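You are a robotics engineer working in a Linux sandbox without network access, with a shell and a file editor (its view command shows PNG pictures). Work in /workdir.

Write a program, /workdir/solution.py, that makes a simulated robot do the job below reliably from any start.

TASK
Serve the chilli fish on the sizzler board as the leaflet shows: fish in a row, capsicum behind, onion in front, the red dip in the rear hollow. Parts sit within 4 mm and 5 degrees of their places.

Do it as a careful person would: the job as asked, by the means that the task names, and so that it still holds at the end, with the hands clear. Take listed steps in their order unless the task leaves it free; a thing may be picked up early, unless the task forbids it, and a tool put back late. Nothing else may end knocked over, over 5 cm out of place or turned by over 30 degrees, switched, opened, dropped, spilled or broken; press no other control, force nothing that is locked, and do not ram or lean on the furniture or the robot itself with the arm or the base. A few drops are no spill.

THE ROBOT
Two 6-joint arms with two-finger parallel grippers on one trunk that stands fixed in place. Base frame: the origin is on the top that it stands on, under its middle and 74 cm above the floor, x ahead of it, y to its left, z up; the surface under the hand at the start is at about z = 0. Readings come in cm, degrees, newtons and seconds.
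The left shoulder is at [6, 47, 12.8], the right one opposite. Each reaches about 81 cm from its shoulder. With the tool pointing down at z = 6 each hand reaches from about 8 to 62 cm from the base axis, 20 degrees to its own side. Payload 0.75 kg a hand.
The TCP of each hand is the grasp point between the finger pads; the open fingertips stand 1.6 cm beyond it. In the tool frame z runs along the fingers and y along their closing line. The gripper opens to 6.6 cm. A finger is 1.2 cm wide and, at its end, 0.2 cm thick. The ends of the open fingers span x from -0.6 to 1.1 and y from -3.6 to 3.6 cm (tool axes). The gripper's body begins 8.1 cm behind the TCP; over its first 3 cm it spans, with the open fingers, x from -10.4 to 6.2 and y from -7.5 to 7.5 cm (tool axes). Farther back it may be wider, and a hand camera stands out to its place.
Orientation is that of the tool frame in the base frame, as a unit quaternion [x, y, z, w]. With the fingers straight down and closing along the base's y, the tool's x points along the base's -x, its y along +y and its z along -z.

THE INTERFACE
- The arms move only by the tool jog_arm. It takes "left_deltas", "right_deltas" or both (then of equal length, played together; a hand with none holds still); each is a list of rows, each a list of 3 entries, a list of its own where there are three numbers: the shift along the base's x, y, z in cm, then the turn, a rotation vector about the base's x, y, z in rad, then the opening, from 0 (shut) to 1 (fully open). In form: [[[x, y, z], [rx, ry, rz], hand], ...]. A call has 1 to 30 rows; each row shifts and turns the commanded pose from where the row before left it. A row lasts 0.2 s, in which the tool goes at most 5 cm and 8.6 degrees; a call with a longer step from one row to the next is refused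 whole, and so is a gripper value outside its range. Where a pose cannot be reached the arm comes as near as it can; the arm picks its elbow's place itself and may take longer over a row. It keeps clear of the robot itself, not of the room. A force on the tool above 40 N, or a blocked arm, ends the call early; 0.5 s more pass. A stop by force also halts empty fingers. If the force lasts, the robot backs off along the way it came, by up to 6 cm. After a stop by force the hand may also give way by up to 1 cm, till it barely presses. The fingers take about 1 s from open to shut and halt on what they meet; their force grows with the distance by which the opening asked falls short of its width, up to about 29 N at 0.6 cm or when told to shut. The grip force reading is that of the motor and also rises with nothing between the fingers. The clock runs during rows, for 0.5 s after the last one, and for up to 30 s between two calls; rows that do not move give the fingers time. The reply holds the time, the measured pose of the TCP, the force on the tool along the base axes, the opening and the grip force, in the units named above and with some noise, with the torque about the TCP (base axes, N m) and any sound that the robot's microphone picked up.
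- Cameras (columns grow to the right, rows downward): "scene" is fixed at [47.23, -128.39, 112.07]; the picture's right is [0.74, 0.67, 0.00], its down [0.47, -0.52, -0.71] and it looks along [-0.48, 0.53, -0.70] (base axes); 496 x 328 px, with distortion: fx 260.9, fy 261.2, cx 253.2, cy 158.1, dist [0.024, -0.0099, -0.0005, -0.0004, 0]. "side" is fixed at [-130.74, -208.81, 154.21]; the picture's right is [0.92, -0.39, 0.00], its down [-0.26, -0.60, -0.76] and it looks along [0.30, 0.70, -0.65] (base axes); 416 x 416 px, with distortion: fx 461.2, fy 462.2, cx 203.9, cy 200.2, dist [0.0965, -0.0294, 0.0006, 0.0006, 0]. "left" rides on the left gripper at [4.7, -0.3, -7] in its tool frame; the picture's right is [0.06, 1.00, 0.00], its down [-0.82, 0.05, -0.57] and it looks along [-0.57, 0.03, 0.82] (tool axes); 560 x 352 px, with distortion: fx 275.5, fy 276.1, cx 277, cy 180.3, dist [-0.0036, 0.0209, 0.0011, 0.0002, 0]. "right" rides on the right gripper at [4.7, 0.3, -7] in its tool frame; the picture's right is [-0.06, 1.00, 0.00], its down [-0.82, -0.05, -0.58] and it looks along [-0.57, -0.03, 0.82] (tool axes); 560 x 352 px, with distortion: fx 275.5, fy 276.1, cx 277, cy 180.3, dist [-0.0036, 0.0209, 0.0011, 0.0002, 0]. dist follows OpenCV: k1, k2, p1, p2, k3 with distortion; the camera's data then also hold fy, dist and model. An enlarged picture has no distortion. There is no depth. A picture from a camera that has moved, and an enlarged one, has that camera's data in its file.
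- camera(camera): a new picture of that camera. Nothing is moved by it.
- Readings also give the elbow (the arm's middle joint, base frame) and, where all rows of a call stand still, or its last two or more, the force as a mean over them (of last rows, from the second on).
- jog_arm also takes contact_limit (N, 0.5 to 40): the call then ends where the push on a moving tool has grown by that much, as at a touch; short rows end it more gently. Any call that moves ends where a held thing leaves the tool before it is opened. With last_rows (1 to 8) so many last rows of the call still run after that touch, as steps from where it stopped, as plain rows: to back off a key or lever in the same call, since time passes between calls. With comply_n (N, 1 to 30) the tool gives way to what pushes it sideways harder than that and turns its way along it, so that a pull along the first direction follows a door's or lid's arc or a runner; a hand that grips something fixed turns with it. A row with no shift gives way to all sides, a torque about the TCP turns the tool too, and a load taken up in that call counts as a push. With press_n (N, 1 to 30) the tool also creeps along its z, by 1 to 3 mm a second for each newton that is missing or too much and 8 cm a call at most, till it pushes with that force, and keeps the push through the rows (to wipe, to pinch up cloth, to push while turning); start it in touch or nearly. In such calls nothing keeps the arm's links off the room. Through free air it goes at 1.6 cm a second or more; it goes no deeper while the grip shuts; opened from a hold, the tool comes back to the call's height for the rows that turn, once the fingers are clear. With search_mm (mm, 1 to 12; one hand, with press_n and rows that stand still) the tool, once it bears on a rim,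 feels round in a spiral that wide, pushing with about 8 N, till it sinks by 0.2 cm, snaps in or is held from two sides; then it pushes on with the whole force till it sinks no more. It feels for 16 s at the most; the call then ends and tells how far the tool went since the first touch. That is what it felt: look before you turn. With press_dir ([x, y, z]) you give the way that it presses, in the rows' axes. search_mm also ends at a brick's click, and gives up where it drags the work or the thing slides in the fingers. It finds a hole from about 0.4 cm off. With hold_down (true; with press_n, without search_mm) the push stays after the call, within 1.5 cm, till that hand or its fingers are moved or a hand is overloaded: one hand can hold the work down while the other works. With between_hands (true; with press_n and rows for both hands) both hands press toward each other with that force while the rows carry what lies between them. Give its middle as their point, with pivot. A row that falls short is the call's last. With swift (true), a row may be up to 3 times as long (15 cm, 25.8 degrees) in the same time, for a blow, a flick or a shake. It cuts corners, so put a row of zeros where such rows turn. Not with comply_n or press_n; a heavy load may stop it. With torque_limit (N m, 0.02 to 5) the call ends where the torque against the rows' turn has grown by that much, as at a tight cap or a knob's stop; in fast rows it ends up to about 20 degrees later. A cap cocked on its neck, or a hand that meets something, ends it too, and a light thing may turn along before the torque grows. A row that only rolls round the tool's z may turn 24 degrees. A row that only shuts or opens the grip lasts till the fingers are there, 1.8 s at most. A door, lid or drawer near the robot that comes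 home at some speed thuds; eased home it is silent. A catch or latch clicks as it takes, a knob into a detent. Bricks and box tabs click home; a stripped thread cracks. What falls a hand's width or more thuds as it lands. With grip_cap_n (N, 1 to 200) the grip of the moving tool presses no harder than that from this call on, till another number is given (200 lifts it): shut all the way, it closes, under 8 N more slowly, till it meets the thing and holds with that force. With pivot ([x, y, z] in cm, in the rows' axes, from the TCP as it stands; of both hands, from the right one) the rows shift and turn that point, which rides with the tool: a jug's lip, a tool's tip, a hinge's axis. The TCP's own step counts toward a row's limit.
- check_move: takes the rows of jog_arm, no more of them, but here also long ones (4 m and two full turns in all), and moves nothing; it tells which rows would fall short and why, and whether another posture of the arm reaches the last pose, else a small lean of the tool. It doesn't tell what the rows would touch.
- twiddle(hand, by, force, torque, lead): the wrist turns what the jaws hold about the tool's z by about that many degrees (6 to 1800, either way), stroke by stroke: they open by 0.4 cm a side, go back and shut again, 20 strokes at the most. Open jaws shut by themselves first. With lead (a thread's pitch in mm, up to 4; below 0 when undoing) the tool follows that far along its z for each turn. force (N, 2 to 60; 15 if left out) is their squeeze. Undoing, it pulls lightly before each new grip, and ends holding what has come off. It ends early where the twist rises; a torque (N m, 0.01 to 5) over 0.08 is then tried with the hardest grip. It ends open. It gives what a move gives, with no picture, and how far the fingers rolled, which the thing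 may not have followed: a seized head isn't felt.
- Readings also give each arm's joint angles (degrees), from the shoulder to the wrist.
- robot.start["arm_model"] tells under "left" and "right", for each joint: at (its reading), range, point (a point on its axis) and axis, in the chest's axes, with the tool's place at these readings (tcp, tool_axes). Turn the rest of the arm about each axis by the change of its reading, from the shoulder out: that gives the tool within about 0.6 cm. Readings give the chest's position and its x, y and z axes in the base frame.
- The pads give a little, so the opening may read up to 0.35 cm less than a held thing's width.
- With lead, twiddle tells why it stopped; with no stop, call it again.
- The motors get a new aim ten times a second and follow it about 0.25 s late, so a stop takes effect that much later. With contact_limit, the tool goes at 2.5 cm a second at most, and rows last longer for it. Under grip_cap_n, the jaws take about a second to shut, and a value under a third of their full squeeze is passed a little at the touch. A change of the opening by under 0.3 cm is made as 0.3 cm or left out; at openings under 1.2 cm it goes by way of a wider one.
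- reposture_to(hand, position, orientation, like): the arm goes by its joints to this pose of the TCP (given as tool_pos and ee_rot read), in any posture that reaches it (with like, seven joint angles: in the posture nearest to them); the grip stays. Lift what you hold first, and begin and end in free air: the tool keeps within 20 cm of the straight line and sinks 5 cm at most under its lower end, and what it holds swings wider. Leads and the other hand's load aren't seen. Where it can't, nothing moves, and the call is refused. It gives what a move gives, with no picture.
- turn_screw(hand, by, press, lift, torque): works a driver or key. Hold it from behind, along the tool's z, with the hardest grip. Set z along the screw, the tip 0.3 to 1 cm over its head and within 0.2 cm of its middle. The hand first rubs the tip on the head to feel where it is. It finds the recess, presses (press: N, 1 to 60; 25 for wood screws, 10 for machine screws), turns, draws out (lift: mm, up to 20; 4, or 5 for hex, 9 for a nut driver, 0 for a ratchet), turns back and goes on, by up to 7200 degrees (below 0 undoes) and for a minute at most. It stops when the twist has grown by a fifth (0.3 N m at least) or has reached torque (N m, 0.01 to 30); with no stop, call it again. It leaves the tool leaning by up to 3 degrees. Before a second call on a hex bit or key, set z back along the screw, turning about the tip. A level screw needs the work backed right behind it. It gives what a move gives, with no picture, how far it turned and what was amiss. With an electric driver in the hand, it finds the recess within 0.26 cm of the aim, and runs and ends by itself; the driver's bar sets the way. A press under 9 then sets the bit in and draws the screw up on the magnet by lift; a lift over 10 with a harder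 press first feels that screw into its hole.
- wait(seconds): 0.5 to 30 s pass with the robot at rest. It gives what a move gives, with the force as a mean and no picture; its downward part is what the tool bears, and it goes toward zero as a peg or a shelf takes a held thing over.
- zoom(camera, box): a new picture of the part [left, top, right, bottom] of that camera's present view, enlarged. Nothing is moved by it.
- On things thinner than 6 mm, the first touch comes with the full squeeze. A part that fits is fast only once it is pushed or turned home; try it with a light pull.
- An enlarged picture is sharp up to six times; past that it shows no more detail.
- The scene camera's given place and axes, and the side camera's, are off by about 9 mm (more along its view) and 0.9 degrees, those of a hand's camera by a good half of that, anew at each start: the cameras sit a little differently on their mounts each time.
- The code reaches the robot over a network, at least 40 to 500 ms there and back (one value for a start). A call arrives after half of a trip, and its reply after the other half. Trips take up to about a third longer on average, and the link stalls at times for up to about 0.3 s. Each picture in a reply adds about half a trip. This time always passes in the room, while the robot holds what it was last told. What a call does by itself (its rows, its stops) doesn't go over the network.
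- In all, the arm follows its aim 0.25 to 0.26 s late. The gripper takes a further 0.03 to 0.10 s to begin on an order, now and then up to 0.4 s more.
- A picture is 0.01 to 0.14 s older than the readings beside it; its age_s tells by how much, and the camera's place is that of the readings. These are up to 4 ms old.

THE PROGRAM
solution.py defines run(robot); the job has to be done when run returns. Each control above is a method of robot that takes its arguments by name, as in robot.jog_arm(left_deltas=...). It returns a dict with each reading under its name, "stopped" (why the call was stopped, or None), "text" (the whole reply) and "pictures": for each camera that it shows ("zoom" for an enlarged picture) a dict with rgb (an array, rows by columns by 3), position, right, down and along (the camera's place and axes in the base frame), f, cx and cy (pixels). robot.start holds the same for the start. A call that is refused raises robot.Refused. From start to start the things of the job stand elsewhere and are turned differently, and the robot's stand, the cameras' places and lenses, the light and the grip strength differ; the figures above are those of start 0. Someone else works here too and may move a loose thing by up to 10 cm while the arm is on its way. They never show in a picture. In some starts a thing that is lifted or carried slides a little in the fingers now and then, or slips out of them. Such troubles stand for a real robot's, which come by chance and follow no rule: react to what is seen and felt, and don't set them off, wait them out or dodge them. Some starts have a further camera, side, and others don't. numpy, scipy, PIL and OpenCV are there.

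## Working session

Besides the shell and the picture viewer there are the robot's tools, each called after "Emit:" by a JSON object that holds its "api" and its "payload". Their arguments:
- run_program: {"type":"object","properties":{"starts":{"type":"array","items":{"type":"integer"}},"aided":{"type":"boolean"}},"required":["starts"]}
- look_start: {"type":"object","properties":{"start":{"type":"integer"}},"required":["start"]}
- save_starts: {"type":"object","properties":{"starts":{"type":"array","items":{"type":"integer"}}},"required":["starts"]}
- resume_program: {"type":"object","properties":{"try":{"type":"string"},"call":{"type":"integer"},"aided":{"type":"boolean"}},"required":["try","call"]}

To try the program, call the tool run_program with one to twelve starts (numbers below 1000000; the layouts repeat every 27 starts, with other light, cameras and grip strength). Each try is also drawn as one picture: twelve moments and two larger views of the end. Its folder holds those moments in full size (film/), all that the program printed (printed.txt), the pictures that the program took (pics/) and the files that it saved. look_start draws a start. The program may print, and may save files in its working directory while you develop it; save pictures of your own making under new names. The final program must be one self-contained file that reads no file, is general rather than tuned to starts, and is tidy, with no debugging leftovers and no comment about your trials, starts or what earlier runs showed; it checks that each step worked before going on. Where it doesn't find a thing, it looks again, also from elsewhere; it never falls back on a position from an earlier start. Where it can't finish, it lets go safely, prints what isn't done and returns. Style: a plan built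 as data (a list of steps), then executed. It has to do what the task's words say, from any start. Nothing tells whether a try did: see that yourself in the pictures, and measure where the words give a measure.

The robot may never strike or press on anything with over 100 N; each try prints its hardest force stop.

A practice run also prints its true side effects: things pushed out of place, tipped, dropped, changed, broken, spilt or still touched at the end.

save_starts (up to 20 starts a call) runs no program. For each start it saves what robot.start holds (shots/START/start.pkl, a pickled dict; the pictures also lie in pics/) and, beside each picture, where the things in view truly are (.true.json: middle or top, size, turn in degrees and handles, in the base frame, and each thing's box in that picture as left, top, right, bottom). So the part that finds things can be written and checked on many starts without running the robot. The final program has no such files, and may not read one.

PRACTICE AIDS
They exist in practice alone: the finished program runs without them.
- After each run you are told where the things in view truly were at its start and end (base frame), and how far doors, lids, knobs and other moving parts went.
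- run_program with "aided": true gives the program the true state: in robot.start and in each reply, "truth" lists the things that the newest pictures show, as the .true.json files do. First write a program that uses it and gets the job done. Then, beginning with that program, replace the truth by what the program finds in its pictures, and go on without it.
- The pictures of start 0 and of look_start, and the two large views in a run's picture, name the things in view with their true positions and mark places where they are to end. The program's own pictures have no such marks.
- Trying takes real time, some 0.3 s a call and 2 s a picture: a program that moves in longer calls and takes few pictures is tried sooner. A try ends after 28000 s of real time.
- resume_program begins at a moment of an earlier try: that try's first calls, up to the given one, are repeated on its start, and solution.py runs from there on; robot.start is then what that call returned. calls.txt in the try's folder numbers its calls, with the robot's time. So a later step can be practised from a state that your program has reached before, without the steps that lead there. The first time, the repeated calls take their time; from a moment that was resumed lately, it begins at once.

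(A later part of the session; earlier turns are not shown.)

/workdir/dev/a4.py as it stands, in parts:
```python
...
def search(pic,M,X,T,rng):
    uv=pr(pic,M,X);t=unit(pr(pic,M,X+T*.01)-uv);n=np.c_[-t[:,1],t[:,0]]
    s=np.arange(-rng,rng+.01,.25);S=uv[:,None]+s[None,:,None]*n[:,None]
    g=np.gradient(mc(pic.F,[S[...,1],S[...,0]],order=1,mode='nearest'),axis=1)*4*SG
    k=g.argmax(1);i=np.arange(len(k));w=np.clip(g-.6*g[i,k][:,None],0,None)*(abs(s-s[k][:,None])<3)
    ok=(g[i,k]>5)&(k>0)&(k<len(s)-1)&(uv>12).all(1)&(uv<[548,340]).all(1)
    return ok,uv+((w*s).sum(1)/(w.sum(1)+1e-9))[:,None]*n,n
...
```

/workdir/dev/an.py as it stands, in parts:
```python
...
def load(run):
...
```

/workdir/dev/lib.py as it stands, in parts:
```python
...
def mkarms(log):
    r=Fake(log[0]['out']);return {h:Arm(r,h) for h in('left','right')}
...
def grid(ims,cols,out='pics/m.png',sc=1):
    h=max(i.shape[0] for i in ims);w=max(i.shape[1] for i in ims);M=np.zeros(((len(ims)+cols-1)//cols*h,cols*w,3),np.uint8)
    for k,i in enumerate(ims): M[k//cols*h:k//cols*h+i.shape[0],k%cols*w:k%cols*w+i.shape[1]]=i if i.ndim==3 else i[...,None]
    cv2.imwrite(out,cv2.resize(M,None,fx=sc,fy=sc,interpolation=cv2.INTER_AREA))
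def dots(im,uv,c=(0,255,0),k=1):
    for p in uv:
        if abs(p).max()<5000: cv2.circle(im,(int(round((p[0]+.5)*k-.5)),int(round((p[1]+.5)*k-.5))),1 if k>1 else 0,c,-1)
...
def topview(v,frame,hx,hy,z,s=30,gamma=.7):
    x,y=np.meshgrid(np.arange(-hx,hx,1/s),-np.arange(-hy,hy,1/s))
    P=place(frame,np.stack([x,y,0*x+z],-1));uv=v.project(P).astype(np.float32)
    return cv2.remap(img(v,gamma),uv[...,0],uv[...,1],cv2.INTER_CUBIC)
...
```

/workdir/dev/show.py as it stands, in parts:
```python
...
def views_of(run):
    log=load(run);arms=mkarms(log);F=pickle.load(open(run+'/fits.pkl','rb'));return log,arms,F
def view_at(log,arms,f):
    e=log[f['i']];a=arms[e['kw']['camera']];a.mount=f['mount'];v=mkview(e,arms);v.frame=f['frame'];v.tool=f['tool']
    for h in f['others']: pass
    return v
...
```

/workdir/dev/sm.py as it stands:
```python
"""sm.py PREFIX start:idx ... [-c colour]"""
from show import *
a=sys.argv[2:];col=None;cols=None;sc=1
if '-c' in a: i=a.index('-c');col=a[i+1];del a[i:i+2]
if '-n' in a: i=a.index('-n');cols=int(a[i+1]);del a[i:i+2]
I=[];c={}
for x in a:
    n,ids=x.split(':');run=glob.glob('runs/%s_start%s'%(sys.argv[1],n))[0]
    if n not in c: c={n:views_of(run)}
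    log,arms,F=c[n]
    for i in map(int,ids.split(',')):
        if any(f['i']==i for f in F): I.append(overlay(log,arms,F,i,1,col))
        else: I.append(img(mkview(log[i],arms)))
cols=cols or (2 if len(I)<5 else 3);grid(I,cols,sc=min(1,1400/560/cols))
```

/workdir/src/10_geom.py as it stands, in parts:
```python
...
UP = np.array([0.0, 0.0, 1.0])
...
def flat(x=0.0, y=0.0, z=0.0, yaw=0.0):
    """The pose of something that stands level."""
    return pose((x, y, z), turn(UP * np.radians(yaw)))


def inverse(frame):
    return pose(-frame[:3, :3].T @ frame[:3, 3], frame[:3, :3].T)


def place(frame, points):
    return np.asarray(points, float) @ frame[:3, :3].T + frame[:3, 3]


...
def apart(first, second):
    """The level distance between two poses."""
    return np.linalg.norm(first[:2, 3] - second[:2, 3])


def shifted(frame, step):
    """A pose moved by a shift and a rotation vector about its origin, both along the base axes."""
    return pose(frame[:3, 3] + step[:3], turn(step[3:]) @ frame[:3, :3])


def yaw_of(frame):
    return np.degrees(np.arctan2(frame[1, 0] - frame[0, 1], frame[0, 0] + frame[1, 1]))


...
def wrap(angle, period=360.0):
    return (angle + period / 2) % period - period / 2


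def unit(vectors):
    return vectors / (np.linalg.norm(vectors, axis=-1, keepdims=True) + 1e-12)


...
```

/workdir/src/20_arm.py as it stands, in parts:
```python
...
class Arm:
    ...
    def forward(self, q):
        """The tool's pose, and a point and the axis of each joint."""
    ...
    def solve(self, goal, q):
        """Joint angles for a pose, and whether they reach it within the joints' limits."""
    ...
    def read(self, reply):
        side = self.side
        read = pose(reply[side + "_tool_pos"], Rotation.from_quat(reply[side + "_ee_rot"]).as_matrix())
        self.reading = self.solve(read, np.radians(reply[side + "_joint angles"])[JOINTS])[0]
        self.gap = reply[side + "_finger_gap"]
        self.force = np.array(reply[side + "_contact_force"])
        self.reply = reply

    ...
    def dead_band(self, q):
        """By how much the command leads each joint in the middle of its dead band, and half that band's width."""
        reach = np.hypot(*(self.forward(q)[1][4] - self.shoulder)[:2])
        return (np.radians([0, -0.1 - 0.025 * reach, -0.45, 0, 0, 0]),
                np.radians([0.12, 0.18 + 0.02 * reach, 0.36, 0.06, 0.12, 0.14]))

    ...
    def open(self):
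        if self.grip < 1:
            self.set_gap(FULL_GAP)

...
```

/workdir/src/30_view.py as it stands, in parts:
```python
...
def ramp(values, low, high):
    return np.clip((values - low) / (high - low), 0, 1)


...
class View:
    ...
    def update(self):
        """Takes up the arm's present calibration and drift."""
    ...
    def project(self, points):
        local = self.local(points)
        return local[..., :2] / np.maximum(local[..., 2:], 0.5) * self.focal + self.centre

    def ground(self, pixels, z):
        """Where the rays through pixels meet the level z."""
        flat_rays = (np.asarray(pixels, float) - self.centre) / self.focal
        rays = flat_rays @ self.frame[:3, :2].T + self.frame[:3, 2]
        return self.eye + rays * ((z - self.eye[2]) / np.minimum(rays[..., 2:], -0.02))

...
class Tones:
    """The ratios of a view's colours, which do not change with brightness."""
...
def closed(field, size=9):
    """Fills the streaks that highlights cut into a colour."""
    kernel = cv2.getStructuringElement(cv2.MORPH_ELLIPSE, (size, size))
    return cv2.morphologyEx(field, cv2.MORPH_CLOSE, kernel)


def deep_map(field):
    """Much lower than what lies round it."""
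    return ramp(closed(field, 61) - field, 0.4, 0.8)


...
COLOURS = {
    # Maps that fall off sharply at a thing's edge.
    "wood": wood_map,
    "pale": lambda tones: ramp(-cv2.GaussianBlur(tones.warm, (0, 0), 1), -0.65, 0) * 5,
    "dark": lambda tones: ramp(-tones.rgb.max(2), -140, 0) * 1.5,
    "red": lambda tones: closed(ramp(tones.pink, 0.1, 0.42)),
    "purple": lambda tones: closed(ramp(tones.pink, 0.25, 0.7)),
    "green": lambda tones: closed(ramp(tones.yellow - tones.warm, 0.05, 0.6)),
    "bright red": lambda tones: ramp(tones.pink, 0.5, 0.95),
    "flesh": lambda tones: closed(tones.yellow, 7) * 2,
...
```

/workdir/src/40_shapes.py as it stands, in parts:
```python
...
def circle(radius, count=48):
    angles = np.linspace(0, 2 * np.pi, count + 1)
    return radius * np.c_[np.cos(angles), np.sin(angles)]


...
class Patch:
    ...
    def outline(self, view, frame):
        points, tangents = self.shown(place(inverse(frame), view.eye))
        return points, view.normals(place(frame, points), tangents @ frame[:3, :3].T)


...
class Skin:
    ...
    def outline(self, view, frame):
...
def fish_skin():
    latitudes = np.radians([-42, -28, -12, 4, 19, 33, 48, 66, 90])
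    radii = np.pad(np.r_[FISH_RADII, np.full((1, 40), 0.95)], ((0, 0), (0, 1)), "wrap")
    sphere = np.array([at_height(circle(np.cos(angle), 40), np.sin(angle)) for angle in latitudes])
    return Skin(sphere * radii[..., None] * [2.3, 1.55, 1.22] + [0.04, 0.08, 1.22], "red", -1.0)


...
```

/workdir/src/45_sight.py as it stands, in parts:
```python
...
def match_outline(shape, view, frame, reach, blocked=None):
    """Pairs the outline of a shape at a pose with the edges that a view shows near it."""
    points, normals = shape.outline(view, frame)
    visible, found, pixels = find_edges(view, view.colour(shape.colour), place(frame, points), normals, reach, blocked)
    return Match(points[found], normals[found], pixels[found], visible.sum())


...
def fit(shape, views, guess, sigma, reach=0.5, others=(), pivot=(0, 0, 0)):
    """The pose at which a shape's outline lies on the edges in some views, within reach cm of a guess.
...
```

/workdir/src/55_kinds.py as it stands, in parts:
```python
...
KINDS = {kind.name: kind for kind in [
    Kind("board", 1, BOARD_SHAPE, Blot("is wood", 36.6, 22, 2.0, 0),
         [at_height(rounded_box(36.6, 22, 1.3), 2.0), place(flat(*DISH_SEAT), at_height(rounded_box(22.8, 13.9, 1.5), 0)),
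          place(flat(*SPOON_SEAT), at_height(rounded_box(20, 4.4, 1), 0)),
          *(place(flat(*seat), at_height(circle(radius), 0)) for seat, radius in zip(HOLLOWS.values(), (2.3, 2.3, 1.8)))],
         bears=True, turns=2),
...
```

```bash
cd /workdir; cat > dev/ac.py <<'EOF'
"""accuracy of checks relative to the bearer"""
from show import *
def tp(t): return flat(*t['centre'][:2],t['foot_top_z'][0],t['yaw'])
def checks(prefix,kinds):
    for run in sorted(glob.glob('runs/%s*'%prefix)):
        log,arms,F=views_of(run);by={}
        for f in F: by.setdefault(f['i'],[]).append(f)
        for i,fs in by.items():
            main=[f for f in fs if f['sigma'][0]==.6 and f['reach']>.5];al=[f for f in fs if f['sigma'][0]==.3]
            if not main or not al or main[0]['kind'] not in kinds or al[-1]['kind']=='tray': continue
            f,a=main[0],al[-1];T=log[i]['out'].get('truth') or []
            b=[t for t in T if a['kind'] in t['name']];C=[t for t in T if f['kind'] in t['name']]
            if not b or not C or a['found'][1]<.55 or f['found'][1]<.5: continue
            M=a['guess']@inverse(tp(b[0]));t=min(C,key=lambda t:apart(M@tp(t),f['found'][0]));G=M@tp(t)
            if apart(G,f['found'][0])>.9 or t['tilt']>2 or b[0]['tilt']>1: continue
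            yield run.split('start')[1],log,arms,f,a,G
if __name__=='__main__':
    R={}
    for n,log,arms,f,a,G in checks(sys.argv[1],KINDS):
        k=KINDS[f['kind']];eye=f['frame'][:3,3];mid=place(G,k.middle);dist=np.linalg.norm(eye-mid)
        if abs(f['tool'][2,3]-G[2,3])<6 or log[f['i']]['state'][log[f['i']]['kw']['camera']+'_finger_gap']<6.4: continue
        e=place(f['found'][0],k.middle)-mid;d=unit((mid-eye)*[1,1,0])
        R.setdefault((k.name,a['kind']),[]).append([*(e@G[:3,:3])[:2],e@d,e@np.cross(UP,d),e[2],wrap(yaw_of(f['found'][0])-yaw_of(G))*(k.turns==1),f['found'][1],np.degrees(np.arccos((eye-mid)[2]/dist)),dist,int(n)])
    print('own x,y | away,left | z yaw share oblique dist')
    for k,x in sorted(R.items()):
        x=np.array(x);print(k,len(x),'mean',x.mean(0)[:-1],'\n      sd',x.std(0)[:6],'max',np.hypot(x[:,0],x[:,1]).max().round(2))
        if len(x)>25:
            for n in np.unique(x[:,-1]): y=x[x[:,-1]==n];print('      ',int(n),len(y),y.mean(0)[:7],y.std(0)[[0,1,5]])
EOF
python3 dev/ac.py 017 2>&1 | tail -70
```

```text
own x,y | away,left | z yaw share oblique dist
('capsicum', 'board') 20 mean [ 0.01   0.019 -0.003 -0.004 -0.012  0.603  0.911 15.146 14.072] 
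      sd [0.061 0.092 0.084 0.074 0.021 0.365] max 0.24
('capsicum', 'dish') 42 mean [ 0.01   0.054 -0.016  0.017  0.035  0.516  0.816 16.986 13.964] 
      sd [0.071 0.062 0.077 0.073 0.03  0.792] max 0.22
       1 9 [ 0.038  0.024 -0.001 -0.043  0.047 -0.056  0.847] [0.03  0.063 0.572]
       7 6 [-0.041  0.055 -0.083  0.057  0.027  0.568  0.799] [0.092 0.079 0.764]
       8 9 [0.071 0.086 0.016 0.014 0.024 0.29  0.852] [0.023 0.051 0.613]
       9 8 [-0.008  0.035 -0.035  0.043  0.039  1.113  0.794] [0.089 0.056 0.848]
       16 4 [-0.058  0.076  0.023  0.066  0.026  0.774  0.807] [0.029 0.027 0.758]
       25 6 [-0.003  0.059 -0.015  0.007  0.043  0.696  0.769] [0.028 0.048 0.539]
('chilli dip', 'board') 48 mean [-0.056  0.009  0.096 -0.    -0.116  0.     0.955 18.912 13.848] 
      sd [0.099 0.111 0.108 0.067 0.04  0.   ] max 0.41
       1 11 [-0.061  0.038  0.077 -0.008 -0.107  0.     0.98 ] [0.135 0.131 0.   ]
       7 4 [-0.05  -0.105  0.092 -0.039 -0.153  0.     0.958] [0.022 0.062 0.   ]
       8 13 [-0.047 -0.036  0.131  0.001 -0.087  0.     0.945] [0.112 0.103 0.   ]
       9 5 [-0.114  0.096  0.123  0.067 -0.117  0.     0.939] [0.095 0.045 0.   ]
       16 10 [-0.041  0.048  0.052 -0.018 -0.138  0.     0.94 ] [0.056 0.074 0.   ]
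       25 5 [-0.05  -0.015  0.108  0.012 -0.135  0.     0.97 ] [0.035 0.093 0.   ]
('dish', 'board') 88 mean [-0.012  0.089  0.096  0.015  0.037 -0.144  0.983 25.652 27.186] 
      sd [0.068 0.109 0.101 0.071 0.077 0.401] max 0.37
       1 16 [ 0.042  0.056  0.064 -0.031  0.028 -0.025  0.986] [0.033 0.063 0.234]
       7 18 [-0.001  0.079  0.076  0.02   0.049 -0.143  0.98 ] [0.086 0.102 0.394]
       8 27 [-0.045  0.163  0.16   0.044  0.061 -0.106  0.981] [0.042 0.066 0.443]
       9 10 [-0.048 -0.027  0.014  0.026 -0.007 -0.443  0.987] [0.07  0.146 0.558]
       16 10 [ 0.038  0.153  0.148 -0.03   0.031 -0.298  0.984] [0.052 0.047 0.18 ]
       25 7 [-0.059 -0.02   0.011  0.046  0.     0.079  0.991] [0.019 0.042 0.05 ]
('fish', 'board') 18 mean [-0.013 -0.017 -0.031  0.012  0.038  0.183  0.813 14.947 14.385] 
      sd [0.053 0.111 0.109 0.052 0.033 0.667] max 0.2
('fish', 'dish') 146 mean [-0.041 -0.025 -0.001  0.006 -0.079  0.284  0.775 16.623 14.397] 
      sd [0.06  0.112 0.119 0.067 0.058 1.374] max 0.34
       1 23 [-0.043  0.025  0.012  0.027 -0.087  0.077  0.738] [0.054 0.105 1.179]
       7 15 [-0.039 -0.061  0.036  0.004 -0.102 -0.189  0.753] [0.064 0.111 1.179]
       8 52 [-0.026 -0.024 -0.059 -0.    -0.043  0.146  0.795] [0.067 0.122 0.806]
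       9 19 [-0.053 -0.08   0.04  -0.021 -0.118 -0.127  0.805] [0.047 0.07  1.245]
       16 12 [-0.037  0.036  0.038  0.038 -0.099  1.533  0.766] [0.049 0.076 0.749]
       25 25 [-0.068 -0.04   0.034  0.006 -0.091  0.755  0.76 ] [0.052 0.106 2.19 ]
('lime', 'board') 22 mean [ 0.002  0.02  -0.012  0.026 -0.008  0.     0.964 18.701 13.485] 
      sd [0.058 0.091 0.086 0.062 0.041 0.   ] max 0.18
('onion', 'board') 38 mean [-0.001 -0.02  -0.031 -0.001  0.093  0.429  0.891 16.961 14.059] 
      sd [0.082 0.074 0.078 0.074 0.024 0.344] max 0.19
       1 8 [0.086 0.001 0.011 0.011 0.085 0.495 0.881] [0.083 0.048 0.266]
       7 2 [-0.088  0.065 -0.086 -0.022  0.068  1.28   0.899] [0.012 0.025 0.128]
       9 4 [-0.026  0.056  0.045  0.027  0.065  0.277  0.875] [0.024 0.049 0.403]
       16 16 [-0.051 -0.035 -0.04  -0.008  0.105  0.296  0.895] [0.049 0.061 0.225]
       25 8 [ 0.046 -0.069 -0.077 -0.006  0.098  0.494  0.897] [0.056 0.081 0.264]
('onion', 'dish') 48 mean [ 0.016 -0.068 -0.028  0.005 -0.016 -0.049  0.816 18.005 13.978] 
      sd [0.06  0.046 0.076 0.063 0.033 0.627] max 0.2
       1 10 [-0.006 -0.063 -0.014 -0.005 -0.023 -0.343  0.815] [0.043 0.013 0.476]
       7 6 [-0.024 -0.09  -0.031  0.015 -0.017  0.044  0.858] [0.063 0.071 0.656]
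       8 16 [ 0.022 -0.064 -0.034  0.013 -0.018 -0.157  0.826] [0.052 0.049 0.643]
       9 6 [ 0.055 -0.049 -0.021  0.028 -0.015  0.35   0.803] [0.07  0.046 0.661]
       16 4 [-0.009 -0.089 -0.038 -0.014  0.003  0.307  0.806] [0.036 0.032 0.644]
       25 6 [ 0.055 -0.066 -0.032 -0.024 -0.014  0.001  0.77 ] [0.053 0.034 0.312]
('soy dip', 'board') 59 mean [-0.047  0.027  0.072  0.003 -0.08   0.     0.977 17.776 13.721] 
      sd [0.081 0.085 0.084 0.067 0.036 0.   ] max 0.29
       1 12 [-0.102  0.017  0.113  0.029 -0.07   0.     0.991] [0.087 0.067 0.   ]
       7 6 [ 0.016 -0.062  0.064 -0.008 -0.102  0.     0.988] [0.047 0.07  0.   ]
       8 12 [-0.007  0.019  0.087  0.012 -0.064  0.     0.978] [0.085 0.08  0.   ]
       9 5 [-0.096  0.15   0.042  0.035 -0.044  0.     0.963] [0.053 0.084 0.   ]
       16 8 [-0.045  0.035  0.068  0.004 -0.107  0.     0.984] [0.044 0.071 0.   ]
       25 16 [-0.044  0.032  0.046 -0.029 -0.088  0.     0.963] [0.07  0.062 0.   ]
('spoon', 'board') 19 mean [-0.023 -0.033 -0.044 -0.033 -0.052  0.276  0.688 24.787 22.792] 
      sd [0.07  0.083 0.066 0.078 0.039 0.83 ] max 0.21
```

```bash
cd /workdir; cat > dev/ac2.py <<'EOF'
from ac import *
k=KINDS['fish'];R=[]
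for n,log,arms,f,a,G in checks('017',['fish']):
    if a['kind']!='dish' or abs(f['tool'][2,3]-G[2,3])<6 or log[f['i']]['state'][log[f['i']]['kw']['camera']+'_finger_gap']<6.4: continue
    mid=place(G,k.middle);e=(place(f['found'][0],k.middle)-mid)@G[:3,:3];d=(mid-f['frame'][:3,3])@G[:3,:3]
    slot=round(place(inverse(a['guess']),mid)[0]/4.1);v=view_at(log,arms,f)
    s=45;im=topview(v,G,4,3.2,1.0,s);T=lambda P:np.c_[(P[:,0]+4)*s,(3.2-P[:,1])*s]
    P,N=k.shape.outline(v,G);dots(im,T(place(inverse(G),v.ground(v.project(place(G,P)),G[2,3]+1))),(255,255,0),1)
    m=np.zeros(v.hidden.shape,np.uint8)
    for h in f['others']: cv2.fillConvexPoly(m,np.int32(np.clip(h,-20000,20000)),1)
    M=match_outline(k.shape,v,f['found'][0],4,np.maximum(v.hidden,cv2.dilate(m,np.ones((5,5),np.uint8))))
    for p in T(place(inverse(G),v.ground(M.pixels,G[2,3]+1))): cv2.circle(im,tuple(np.int32(p)),2,(0,255,0),-1)
    cv2.putText(im,'%s:%d %.2f %.2f %.1f'%(n,f['i'],e[0],e[1],wrap(yaw_of(f['found'][0])-yaw_of(G))),(5,18),0,.55,(255,255,255),2)
    R.append((slot,np.degrees(np.arctan2(d[1],d[0])),e[0],e[1],wrap(yaw_of(f['found'][0])-yaw_of(G)),im))
X=np.array([r[:5] for r in R])
for s in range(-2,3): y=X[X[:,0]==s];print('slot',s,len(y),y.mean(0)[2:],y.std(0)[2:])
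for a in range(-180,180,45):
    y=X[np.abs(wrap(X[:,1]-a))<22.5]
    if len(y): print('az',a,len(y),y.mean(0)[2:],y.std(0)[2:])
o=np.argsort(-np.abs(X[:,3])-np.abs(X[:,4])/20)
grid([R[i][5] for i in o[:32:2]][:12],4,sc=.95)
EOF
python3 dev/ac2.py 2>&1 | tail -20
```

```text
slot -2 37 [-0.034  0.138  0.582] [0.065 0.058 1.594]
slot -1 28 [-0.056 -0.055  0.327] [0.08  0.059 1.337]
slot 0 32 [-0.028 -0.062 -0.05 ] [0.038 0.035 1.164]
slot 1 23 [-0.054 -0.072  0.571] [0.048 0.056 1.061]
slot 2 26 [-0.042 -0.137 -0.031] [0.055 0.055 1.397]
az -180 1 [-0.334 -0.027 -0.888] [0. 0. 0.]
az -90 66 [-0.03  -0.019 -0.807] [0.057 0.14  0.893]
az -45 1 [ 0.012 -0.135 -0.613] [0. 0. 0.]
az 0 6 [-0.037 -0.083  1.024] [0.046 0.022 0.271]
az 45 2 [-0.023 -0.023  0.371] [0.024 0.009 0.281]
az 90 69 [-0.05  -0.022  1.278] [0.054 0.086 1.002]
az 135 1 [-0.043 -0.124  1.125] [0. 0. 0.]
```

View /workdir/pics/m.png

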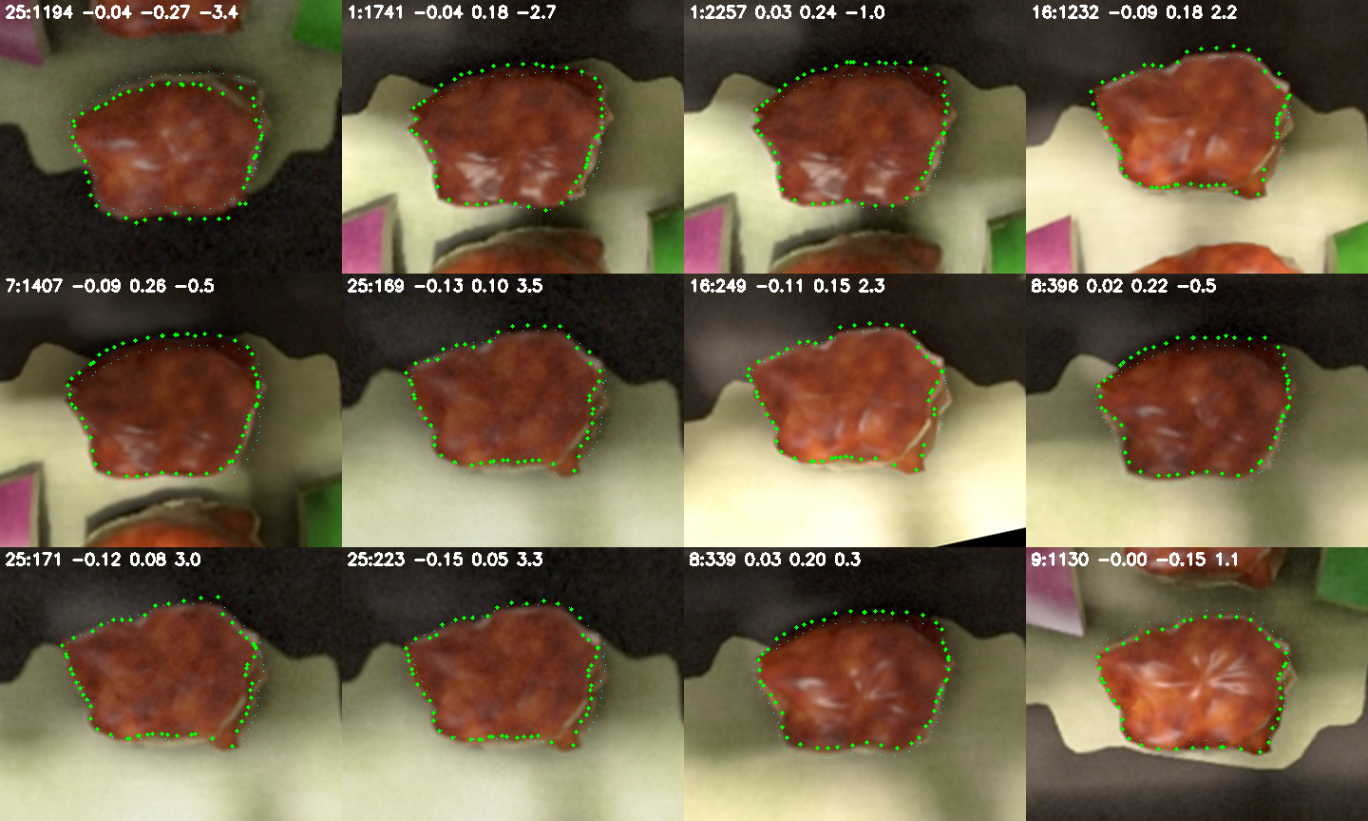

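```bash
cd /workdir; cat > dev/ac3.py <<'EOF'
from ac import *
def gather(prefix,kind,step=1):
    C=[]
    for j,(n,log,arms,f,a,G) in enumerate(checks(prefix,[kind])):
        if j%step: continue
        v=view_at(log,arms,f);m=np.zeros(v.hidden.shape,np.uint8)
        for h in f['others']: cv2.fillConvexPoly(m,np.int32(np.clip(h,-20000,20000)),1)
        v.hidden=np.maximum(v.hidden,cv2.dilate(m,np.ones((5,5),np.uint8)))
        insp=abs(f['tool'][2,3]-G[2,3])>6 and log[f['i']]['state'][log[f['i']]['kw']['camera']+'_finger_gap']>6.4
        C.append((n,f,v,G,a,insp))
    return C
def test(C,kind,V):
    k=KINDS[kind];sh=k.shape;R={x:[] for x in V}
    for n,f,v,G,a,insp in C:
        t=Tones(v);mid=place(G,k.middle);d=unit((mid-v.eye)*[1,1,0])
        for x,(fn,fr) in V.items():
            v.maps={sh.colour:np.float32(fn(t))};sh.fringe=fr;r=fit(sh,[v],f['guess'],f['sigma'],f['reach'],(),f['pivot']);e=place(r.frame,k.middle)-mid
            R[x].append([insp,r.share,*(e@G[:3,:3])[:2],e@d,e[2],wrap(yaw_of(r.frame)-yaw_of(G))*(k.turns==1)])
        v.maps={}
    for x,y in R.items():
        y=np.array(y);s='%-8s'%x
        for w in(1,0):
            z=y[y[:,0]==w,1:];s+=' | n%d sh %.2f/%.2f m %s sd %s'%(len(z),z[:,0].mean(),np.percentile(z[:,0],3),z[:,1:].mean(0).round(2),z[:,[1,2,5]].std(0).round(3))
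        print(s.replace('  ',' '))
def lg(t,c): 
    r,g,b=cv2.split(np.log(t.rgb+c));return r-g+.6*(b-g)
def lin(t): r,g,b=cv2.split(t.rgb);return r-g+.6*(b-g)
if __name__=='__main__':
    C=gather('017','fish',2);print(len(C))
    V={'now':(COLOURS['red'],-1.),
       'c30':(lambda t:closed(ramp(lg(t,30),.05,.4)),-1.),
       'c60':(lambda t:closed(ramp(lg(t,60),.03,.3)),-1.),
       'c120':(lambda t:closed(ramp(lg(t,120),.02,.2)),-1.),
       'lin':(lambda t:closed(ramp(lin(t),0,45)),-1.),
       'lin30':(lambda t:closed(ramp(lin(t),0,30)),-1.),
       'lin-':(lambda t:closed(ramp(lin(t),-20,45)),-.5),
       'c60-':(lambda t:closed(ramp(lg(t,60),-.1,.3)),-.5),}
    test(C,'fish',V)
EOF
python3 dev/ac3.py 2>&1 | tail -20
```

```text
116
now   | n83 sh 0.78/0.60 m [-0.04 -0.02 0.  -0.06 0.2 ] sd [0.064 0.112 1.192] | n33 sh 0.74/0.62 m [-0.02 -0.05 0.03 -0.14 0.41] sd [0.067 0.122 0.797]
c30   | n83 sh 0.81/0.68 m [-0.04 -0.03 0.  -0.07 0.09] sd [0.056 0.093 0.95 ] | n33 sh 0.77/0.65 m [-0.02 -0.05 0.02 -0.14 0.33] sd [0.066 0.107 0.706]
c60   | n83 sh 0.82/0.72 m [-0.03 -0.03 -0.  -0.05 0.13] sd [0.056 0.089 0.837] | n33 sh 0.78/0.67 m [-0.02 -0.05 0.02 -0.12 0.29] sd [0.066 0.103 0.708]
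c120   | n83 sh 0.83/0.74 m [-0.03 -0.04 -0.01 -0.04 0.15] sd [0.056 0.085 0.807] | n33 sh 0.78/0.68 m [-0.02 -0.05 0.01 -0.11 0.27] sd [0.065 0.1  0.697]
lin   | n83 sh 0.84/0.76 m [-0.03 -0.04 -0.01 -0.02 0.1 ] sd [0.055 0.081 0.752] | n33 sh 0.75/0.61 m [-0.01 -0.05 -0.01 -0.07 0.08] sd [0.066 0.082 0.545]
lin30  | n83 sh 0.83/0.76 m [-0.04 -0.04 -0.02 0.01 0.07] sd [0.058 0.081 0.825] | n33 sh 0.79/0.67 m [-0.02 -0.06 -0.02 -0.05 0.16] sd [0.066 0.089 0.619]
lin-   | n83 sh 0.83/0.70 m [-0.03 -0.04 -0.01 -0.05 0.01] sd [0.054 0.076 0.717] | n33 sh 0.66/0.42 m [-0.01 -0.05 -0.  -0.08 -0.13] sd [0.064 0.076 0.415]
c60-   | n83 sh 0.84/0.76 m [-0.03 -0.04 -0.  -0.07 0.06] sd [0.056 0.083 0.736] | n33 sh 0.78/0.70 m [-0.02 -0.05 0.01 -0.12 0.15] sd [0.064 0.095 0.617]
```

```bash
cd /workdir; cat > dev/ac4.py <<'EOF'
from ac3 import *
def rel(x,lo,hi,fl=15,sz=31):
    top=cv2.blur(cv2.dilate(x,np.ones((sz,sz),np.uint8)),(sz,sz));return closed(ramp(x/np.maximum(top,fl),lo,hi))
def ch(t,a,b,c): return t.rgb@np.float32([a,b,c])
kind=sys.argv[1];C=gather('017',kind,2 if kind in('fish','dish') else 1);sh=KINDS[kind].shape
V={'now':(COLOURS[sh.colour],sh.fringe)}
if kind=='fish':
    V.update({'r0.6':(lambda t:rel(lin(t),0,.6),-1),'r-.6':(lambda t:rel(lin(t),-.15,.6),-1),'r-.4':(lambda t:rel(lin(t),-.15,.45),-.5),'r0.9':(lambda t:rel(lin(t),-.1,.9),-1),
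     'rg':(lambda t:rel(ch(t,1,-1.1,0),-.1,.6),-1),'rg2':(lambda t:rel(ch(t,1,-1.3,.3),-.1,.6),-1),'lin':(lambda t:closed(ramp(lin(t),-8,40)),-1)})
if kind=='onion':
    V.update({'r0.6':(lambda t:rel(lin(t),0,.6),-.3),'r.2.7':(lambda t:rel(lin(t),.15,.7),-.3),'r0.9':(lambda t:rel(lin(t),.1,.9),-.3),
     'rg2':(lambda t:rel(ch(t,.6,-1.4,.8),0,.6),-.3),'rg3':(lambda t:rel(ch(t,.6,-1.4,.8),.1,.8),-.3)})
if kind=='capsicum':
    V.update({'r0.6':(lambda t:rel(ch(t,-1,1,0),0,.6),-.3),'r.2.7':(lambda t:rel(ch(t,-1,1,0),.15,.7),-.3),'r0.9':(lambda t:rel(ch(t,-1,1,0),.1,.9),-.3),
     'rg2':(lambda t:rel(ch(t,-1.2,1,0),0,.6),-.3)})
test(C,kind,V)
EOF
(python3 dev/ac4.py fish >/tmp/a.txt 2>&1 & (python3 dev/ac4.py onion; python3 dev/ac4.py capsicum) >/tmp/b.txt 2>&1; wait); tail -9 /tmp/a.txt; tail -14 /tmp/b.txt
```

```text
now   | n83 sh 0.78/0.60 m [-0.04 -0.02 0.  -0.06 0.2 ] sd [0.064 0.112 1.192] | n33 sh 0.74/0.62 m [-0.02 -0.05 0.03 -0.14 0.41] sd [0.067 0.122 0.797]
r0.6   | n83 sh 0.84/0.75 m [-0.03 -0.03 -0.02 -0.  0.12] sd [0.054 0.085 0.75 ] | n33 sh 0.80/0.64 m [-0.01 -0.05 -0.02 -0.04 0.17] sd [0.065 0.095 0.636]
r-.6   | n83 sh 0.85/0.76 m [-0.03 -0.04 -0.02 0.02 0.05] sd [0.054 0.085 0.696] | n33 sh 0.80/0.61 m [-0.01 -0.05 -0.04 -0.01 0.05] sd [0.065 0.098 0.576]
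r-.4   | n83 sh 0.83/0.70 m [-0.03 -0.04 -0.02 0.01 0.1 ] sd [0.054 0.082 0.723] | n33 sh 0.75/0.35 m [-0.02 -0.06 -0.03 -0.03 0.12] sd [0.07 0.09 0.626]
r0.9   | n83 sh 0.85/0.77 m [-0.03 -0.04 -0.02 -0.01 0.03] sd [0.053 0.084 0.653] | n33 sh 0.78/0.62 m [-0.01 -0.04 -0.03 -0.04 -0.02] sd [0.065 0.093 0.596]
rg    | n83 sh 0.84/0.73 m [-0.03 -0.04 -0.03 0.03 0.02] sd [0.052 0.086 0.631] | n33 sh 0.74/0.37 m [-0.02 -0.05 -0.05 0.01 0.12] sd [0.064 0.102 0.646]
rg2   | n83 sh 0.83/0.74 m [-0.03 -0.04 -0.03 0.04 0.04] sd [0.053 0.086 0.678] | n33 sh 0.75/0.45 m [-0.01 -0.05 -0.05 0.01 0.13] sd [0.066 0.103 0.649]
lin   | n83 sh 0.84/0.76 m [-0.03 -0.04 -0.02 0.01 0.04] sd [0.054 0.08 0.718] | n33 sh 0.75/0.59 m [-0.01 -0.05 -0.02 -0.04 -0.02] sd [0.066 0.085 0.507]
now   | n86 sh 0.85/0.70 m [ 0.01 -0.05 -0.03 0.03 0.16] sd [0.071 0.064 0.573] | n26 sh 0.92/0.80 m [-0.01 -0.06 -0.07 0.03 0.12] sd [0.043 0.1  0.599]
r0.6   | n86 sh 0.94/0.86 m [ 0.01 -0.04 -0.05 0.06 0.32] sd [0.071 0.071 0.466] | n26 sh 0.81/0.31 m [-0.03 -0.07 -0.12 0.09 0.14] sd [0.055 0.138 1.879]
r.2.7  | n86 sh 0.95/0.89 m [ 0.01 -0.03 -0.04 0.03 0.33] sd [0.07 0.065 0.459] | n26 sh 0.90/0.66 m [-0.02 -0.05 -0.1  0.06 0.05] sd [0.042 0.122 0.667]
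r0.9   | n86 sh 0.97/0.90 m [ 0.01 -0.03 -0.03 0.01 0.39] sd [0.069 0.062 0.433] | n26 sh 0.91/0.61 m [-0.02 -0.04 -0.07 0.03 0.12] sd [0.043 0.106 0.531]
rg2   | n86 sh 0.93/0.85 m [ 0.01 -0.04 -0.04 0.04 0.31] sd [0.071 0.066 0.47 ] | n26 sh 0.96/0.90 m [-0.02 -0.06 -0.1  0.07 0.13] sd [0.043 0.121 0.472]
rg3   | n86 sh 0.95/0.88 m [ 0.01 -0.03 -0.03 0.01 0.37] sd [0.069 0.061 0.445] | n26 sh 0.97/0.90 m [-0.02 -0.05 -0.07 0.03 0.18] sd [0.041 0.106 0.416]
now   | n62 sh 0.85/0.70 m [ 0.01 0.04 -0.01 0.02 0.54] sd [0.068 0.075 0.685] | n20 sh 0.87/0.75 m [-0.01 -0.  -0.02 0.  0.85] sd [0.09 0.079 0.569]
r0.6   | n62 sh 0.93/0.86 m [ 0.01 0.03 -0.03 0.03 0.57] sd [0.066 0.076 0.538] | n20 sh 0.92/0.82 m [-0.01 -0.01 -0.03 0.02 0.75] sd [0.091 0.084 0.574]
r.2.7  | n62 sh 0.93/0.81 m [ 0.01 0.03 -0.01 -0.01 0.55] sd [0.064 0.071 0.553] | n20 sh 0.89/0.77 m [-0.01 -0.01 -0.01 -0.03 0.76] sd [0.091 0.078 0.563]
r0.9   | n62 sh 0.94/0.84 m [ 0.01 0.03 -0.01 -0.01 0.59] sd [0.064 0.071 0.498] | n20 sh 0.90/0.79 m [-0.01 -0.01 -0.01 -0.02 0.79] sd [0.09 0.076 0.501]
rg2   | n62 sh 0.88/0.74 m [ 0.01 0.04 -0.  -0.02 0.49] sd [0.066 0.07 0.691] | n20 sh 0.84/0.67 m [-0.01 -0.  -0.01 -0.04 0.73] sd [0.09 0.078 0.562]
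```

```bash
cd /workdir; python3 - <<'EOF'
def sub(f,a,b):
    s=open(f).read();assert s.count(a)==1,(f,a,s.count(a));open(f,'w').write(s.replace(a,b))
sub('src/30_view.py','''    "red": lambda tones: closed(ramp(tones.pink, 0.1, 0.42)),
    "purple": lambda tones: closed(ramp(tones.pink, 0.25, 0.7)),
    "green": lambda tones: closed(ramp(tones.yellow - tones.warm, 0.05, 0.6)),
''','''    "red": lambda tones: hue_map(tones, (1, -1.6, 0.6), -0.1),
    "purple": lambda tones: hue_map(tones, (0.6, -1.4, 0.8), 0.1),
    "green": lambda tones: hue_map(tones, (-1, 1, 0), 0.1),
''')
sub('src/30_view.py','''def deep_map''','''def hue_map(tones, weights, low):
    """A weighted sum of red, green and blue, as a share of the most that is near."""
    field = tones.rgb @ np.float32(weights)
    most = cv2.blur(cv2.dilate(field, np.ones((31, 31), np.uint8)), (31, 31))
    return closed(ramp(field / np.maximum(most, 15), low, 0.85))


def deep_map''')
sub('src/40_shapes.py','[0.04, 0.08, 1.22]','[0.01, 0.04, 1.22]')
EOF
cat > dev/fr1.py <<'EOF'
from lib import *
def leads(run):
    log=load(run);arms=mkarms(log);cmd={h:a.forward(a.reading)[0] for h,a in arms.items()};prev={h:a.reading.copy() for h,a in arms.items()};R={h:[] for h in arms}
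    for i,e in enumerate(log):
        if e['call']!='jog_arm': continue
        h='left' if 'left_deltas' in e['kw'] else 'right';a=arms[h];rows=e['kw'][h+'_deltas'];a.read(e['out']);Q=[]
        for r in rows: cmd[h]=shifted(cmd[h],np.r_[r[0],r[1]])
        if e['out']['stopped']: cmd[h]=a.forward(a.reading)[0];prev[h]=a.reading.copy();continue
        q,ok=a.solve(cmd[h],a.reading);reach=np.hypot(*(a.forward(a.reading)[1][4]-a.shoulder)[:2])
        still=sum(1 for r in rows if not np.any(r[0]))
        R[h].append([i,reach,still,len(rows),e['out'][h+'_finger_gap'],*np.degrees(q-a.reading),*np.degrees(a.reading-prev[h])]);prev[h]=a.reading.copy()
    return {h:np.array(x) for h,x in R.items()}
if __name__=='__main__':
  for run in sorted(glob.glob('runs/%s*'%sys.argv[1])):
    for h,X in leads(run).items():
        X=X[(X[:,2]>0)&(X[:,3]<12)&(X[:,0]>90)&(X[:,0]<800)];s='%s %s '%(run[-7:],h[0])
        for j in range(6):
            m=(np.abs(X[:,11+j])>.3)&(np.abs(X[:,11+j])<6)&(np.abs(X[:,5+j])<4);Y=X[m];r=(Y[:,1]-40)/10;d=np.sign(Y[:,11+j])
            A=np.c_[1+0*r,r,d,d*r];c=np.linalg.lstsq(A,Y[:,5+j],rcond=None)[0];e=Y[:,5+j]-A@c;k=np.abs(e)<2*e.std();c=np.linalg.lstsq(A[k],Y[k,5+j],rcond=None)[0]
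            s+='| %.2f%+.2f (%.2f) '%(c[2],c[3],(Y[k,5+j]-A[k]@c).std())
        print(s)
EOF
python3 dev/fr1.py 017 2>&1 | tail -20
```

```text
numpy/_core/_methods.py:222: RuntimeWarning: Degrees of freedom <= 0 for slice
  ret = _var(a, axis=axis, dtype=dtype, out=out, ddof=ddof,
numpy/_core/_methods.py:180: RuntimeWarning: invalid value encountered in divide
  arrmean = um.true_divide(arrmean, div, out=arrmean,
numpy/_core/_methods.py:214: RuntimeWarning: invalid value encountered in scalar divide
  ret = ret.dtype.type(ret / rcount)
_start1 l | -0.03+0.17 (0.35) | 1.43-0.38 (0.69) | 0.87-0.90 (1.08) | 0.31-0.21 (0.61) | 0.12+0.23 (1.31) | -0.48+0.49 (0.70) 
_start1 r | 0.12-0.07 (0.65) | 1.08+0.17 (0.60) | 0.21-0.05 (1.06) | -0.08+0.19 (0.72) | 0.14+0.08 (1.28) | 0.04-0.01 (0.37) 
start16 l | 0.42-0.34 (0.55) | 1.09+0.05 (0.69) | 0.36+0.10 (1.06) | -0.20+0.47 (1.58) | 0.21+0.10 (1.01) | 1.12-1.02 (1.28) 
start16 r | 0.11+0.04 (0.37) | 1.12+0.19 (0.62) | 0.19+0.09 (1.14) | -0.04+0.08 (1.33) | 0.10+0.11 (1.25) | -1.24-0.86 (0.00) 
start25 l | -0.01+0.06 (0.31) | 1.04+0.18 (0.42) | 0.41+0.20 (0.68) | 0.10+0.28 (0.98) | 0.09+0.13 (0.99) | 0.16-0.07 (0.84) 
start25 r | 0.12-0.06 (0.24) | 1.12+0.20 (0.74) | 0.04-0.03 (0.50) | 0.44-0.34 (1.19) | 0.17-0.05 (0.40) | 0.00+0.00 (nan) 
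_start7 l | 0.12-0.02 (0.24) | 1.68-0.37 (0.44) | 2.07-1.87 (0.95) | -0.10+0.09 (0.65) | 0.00+0.13 (1.13) | -0.34+0.30 (0.56) 
_start7 r | 0.14+0.01 (0.35) | 0.98+0.14 (0.47) | 0.35-0.11 (0.71) | 0.24-0.12 (0.89) | 0.07-0.00 (0.89) | 0.00+0.16 (0.99) 
_start8 l | -3.32-18.39 (0.52) | -4.72+8.23 (0.30) | 0.00+0.00 (nan) | 0.26-0.09 (1.32) | 0.00+0.00 (nan) | 0.00+0.00 (nan) 
_start8 r | 0.21+0.18 (0.55) | 0.94+0.13 (0.63) | 0.39-0.09 (0.61) | 0.08+0.17 (0.93) | 0.13-0.02 (0.86) | 0.11+0.08 (0.74) 
_start9 l | 0.09-0.01 (0.36) | 1.77-0.59 (0.54) | 1.00-0.67 (1.12) | 0.28-0.23 (0.66) | -0.06+0.02 (1.31) | 0.14-0.01 (1.08) 
_start9 r | 0.02-0.11 (0.37) | 1.19+0.28 (0.49) | 0.43+0.19 (0.92) | 0.07+0.01 (0.59) | 0.05+0.12 (0.60) | 0.24-0.09 (0.42) 
```

```bash
cd /workdir; cat > dev/fr2.py <<'EOF'
from lib import *
import warnings;warnings.simplefilter('ignore')
def leads(run):
    log=load(run);arms=mkarms(log);last={h:np.zeros(6) for h in arms};R={h:[] for h in arms}
    for i,e in enumerate(log):
        if e['call']!='jog_arm': continue
        h='left' if 'left_deltas' in e['kw'] else 'right';a=arms[h];rows=e['kw'][h+'_deltas'];q0=a.reading.copy();sag,band=a.dead_band(q0)
        c0=q0+sag+np.sign(last[h])*band;cmd=a.forward(c0)[0];a.read(e['out'])
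        for r in rows: cmd=shifted(cmd,np.r_[r[0],r[1]])
        dq=np.degrees(a.reading-q0)
        if not e['out']['stopped'] and np.any([np.any(r[0]) for r in rows]):
            q,ok=a.solve(cmd,a.reading);reach=np.hypot(*(a.forward(a.reading)[1][4]-a.shoulder)[:2]);still=sum(1 for r in rows if not np.any(r[0]))
            R[h].append([i,reach,still,len(rows),e['out'][h+'_finger_gap'],*(np.degrees(q-c0-(a.dead_band(a.reading)[0]-sag))-dq),*dq,*last[h],*np.degrees(band)])
        if np.any([np.any(r[0]) for r in rows]): last[h]=dq
    return {h:np.array(x) for h,x in R.items()}
if __name__=='__main__':
  for run in sorted(glob.glob('runs/%s*'%sys.argv[1])):
    for h,X in leads(run).items():
        X=X[(X[:,2]>2)&(X[:,3]<14)];s='%s %s '%(run[-7:],h[0])
        for j in range(6):
            m=(np.abs(X[:,11+j])>.1)&(np.abs(X[:,17+j])>.1)&(X[:,11+j]*X[:,17+j]<0)&(np.abs(X[:,11+j])<8);Y=X[m];b=Y[:,5+j]*np.sign(Y[:,11+j])/2/Y[:,23+j]
            s+='| %d %.2f (%.2f) '%(len(b),np.median(b),1.48*np.median(np.abs(b-np.median(b))))
        print(s)
EOF
python3 dev/fr2.py 017 2>&1 | tail -20
```

```text
_start1 l | 24 0.90 (0.42) | 43 0.95 (0.14) | 54 0.87 (0.40) | 33 0.21 (1.02) | 46 0.31 (0.97) | 49 0.52 (0.82) 
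_start1 r | 36 0.76 (0.66) | 43 0.99 (0.09) | 54 0.80 (0.44) | 37 -0.28 (1.41) | 42 0.31 (1.21) | 54 0.72 (0.88) 
start16 l | 25 0.64 (0.31) | 33 0.95 (0.08) | 36 0.82 (0.45) | 26 -0.47 (2.16) | 25 0.42 (1.04) | 42 0.51 (1.05) 
start16 r | 15 0.75 (0.34) | 30 0.99 (0.06) | 42 0.84 (0.38) | 29 0.47 (1.98) | 34 0.49 (0.80) | 34 0.84 (0.74) 
start25 l | 57 0.78 (0.57) | 29 1.02 (0.11) | 62 0.85 (0.47) | 50 0.23 (0.94) | 65 0.44 (1.21) | 60 0.62 (0.90) 
start25 r | 8 0.57 (0.70) | 16 1.00 (0.05) | 28 0.79 (0.50) | 18 -0.12 (2.10) | 18 0.54 (1.28) | 21 0.86 (0.91) 
_start7 l | 19 1.22 (0.97) | 35 0.97 (0.07) | 41 1.08 (0.47) | 36 0.44 (1.39) | 40 0.73 (1.46) | 42 0.67 (0.88) 
_start7 r | 53 0.66 (0.52) | 76 0.90 (0.15) | 52 0.64 (0.56) | 69 -0.18 (1.36) | 69 0.01 (1.52) | 56 0.53 (0.90) 
_start8 l | 33 0.87 (0.45) | 70 0.91 (0.07) | 73 0.86 (0.49) | 49 0.23 (0.67) | 55 0.62 (1.58) | 48 0.71 (0.84) 
_start8 r | 48 0.74 (0.38) | 52 0.94 (0.09) | 65 0.78 (0.39) | 59 0.18 (1.64) | 53 0.73 (1.13) | 70 0.29 (0.83) 
_start9 l | 49 0.71 (0.52) | 37 0.99 (0.08) | 70 0.84 (0.39) | 52 0.28 (1.31) | 70 0.54 (1.18) | 56 0.54 (0.69) 
_start9 r | 21 0.94 (0.33) | 18 0.99 (0.11) | 32 0.84 (0.40) | 21 0.20 (1.19) | 34 0.48 (1.68) | 44 0.20 (0.87) 
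```

```bash
cd /workdir; cat > dev/st.py <<'EOF'
import sys,glob,re,numpy as np,collections
np.set_printoptions(precision=2,suppress=True,linewidth=170)
S=collections.defaultdict(list);A=[]
for r in sorted(glob.glob('runs/%s*'%sys.argv[1])):
    st=None;leg=''
    for l in open(r+'/notes.txt'):
        v=lambda k=1:np.array(l.split('[')[k].split(']')[0].split(),float)
        if l.startswith('LEG'): leg=l;st=None
        if l.startswith('  at'): A.append(v()[:3])
        if l.startswith('  put down'): dn=v()
        if l.startswith('  set'): st=v();fz=v(2)[2]
        if l.startswith('TROUBLE'): st=None
        if l.startswith('CHECK') and st is not None and '(' in l:
            t=re.search(r'\((.*)\|(.*)\|(.*)\)',l);e=np.array(t[1].split(),float);m=re.search(r'CHECK (\D+) (\d) (\S+) (\S+)',l)
            if float(m[3])<1.2: S[m[1]].append([np.hypot(*dn[:2]),np.hypot(*st[:2]),st[2],fz,np.hypot(*e[:2]),abs(float(t[2])),float(m[3]),float(m[4])])
            st=None
print('down, set lat, set z, fz, true shift, twist, measured shift, twist')
for k,x in S.items(): x=np.array(x);print('%-10s'%k,len(x),'rms',np.sqrt((x**2).mean(0)),'max',np.abs(x).max(0))
A=np.array(A);print('at',len(A),A.mean(0),A.std(0),np.abs(A).max(0))
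EOF
python3 dev/st.py 017
```

```text
down, set lat, set z, fz, true shift, twist, measured shift, twist
dish       12 rms [0.18 0.12 0.41 3.23 0.23 1.   0.29 1.04] max [ 0.4   0.27  0.81 10.6   0.41  2.    0.49  2.4 ]
fish       54 rms [0.11 0.09 0.1  3.3  0.21 1.22 0.19 1.77] max [0.32 0.18 0.2  6.7  0.6  3.   0.5  3.5 ]
capsicum   15 rms [0.11 0.1  0.12 7.59 0.19 1.32 0.14 0.91] max [ 0.19  0.25  0.24 13.6   0.36  2.    0.28  2.1 ]
onion      17 rms [0.13 0.12 0.12 6.57 0.2  1.   0.2  1.21] max [ 0.24  0.23  0.37 10.5   0.36  2.    0.4   2.6 ]
soy dip    9 rms [0.11 0.11 0.1  4.95 0.16 0.   0.17 0.  ] max [0.21 0.21 0.24 6.8  0.28 0.   0.27 0.  ]
chilli dip 10 rms [0.09 0.09 0.08 3.91 0.14 0.   0.16 0.  ] max [0.14 0.16 0.15 5.7  0.22 0.   0.26 0.  ]
spoon      5 rms [0.08 0.07 0.08 3.52 0.35 0.45 0.32 0.79] max [0.13 0.13 0.12 7.3  0.5  1.   0.44 1.3 ]
lime       7 rms [0.09 0.09 0.12 2.6  0.22 0.   0.16 0.  ] max [0.15 0.15 0.18 4.8  0.32 0.   0.22 0.  ]
at 189 [-0.    0.01  0.01] [0.07 0.08 0.11] [0.29 0.27 0.33]
```

```bash
cd /workdir; python3 dev/sm.py 017 1:584,545,546,253 8:858,645 25:491 16:626 7:1245 -n 3 2>&1 | tail -3; grep -n "board is not where" -B6 runs/017_start16/notes.txt | cut -c1-150
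```

```text
    h=h or e['kw']['camera'];a=arms[h];a.read(e.get('state',e['out']));P=e['out']['pictures'];v=View(rgb(P.get('zoom') or P[h]),a);v.file=(P.get('zoom') or P[h])['file'];v.tag=e['tag'];return v
           ~~~~~~~^^^^^^^^^^
KeyError: 'camera'
621-   align board 0.95 49 0.12 [ 0.09  0.03 -0.    0.12 -0.51  0.18]
622-   watch onion 0.94 38 0.05 [25.12 -5.29  2.12] 143.3 TRUE-est [-0.08 -0.05 -0.07] yaw -0.2 tilt 0 pic 671
623-CHECK onion 0 19.19 120.8 t=1394 far
624-LEG left [0.   0.25 0.8 ] 3.60 tip 0.35 lean 0 cost 7.9 [25.11 -5.29] -> [33.13 12.15  1.85] -95
625-   align dish 0.99 53 0.11 [-0.    0.2  -0.04 -0.23  0.29  0.05]
626-   align board 0.40 65 0.04 [ 0.03  0.32  0.04 -0.01 -0.03 -2.47]
627:TROUBLE onion the board is not where it was
```

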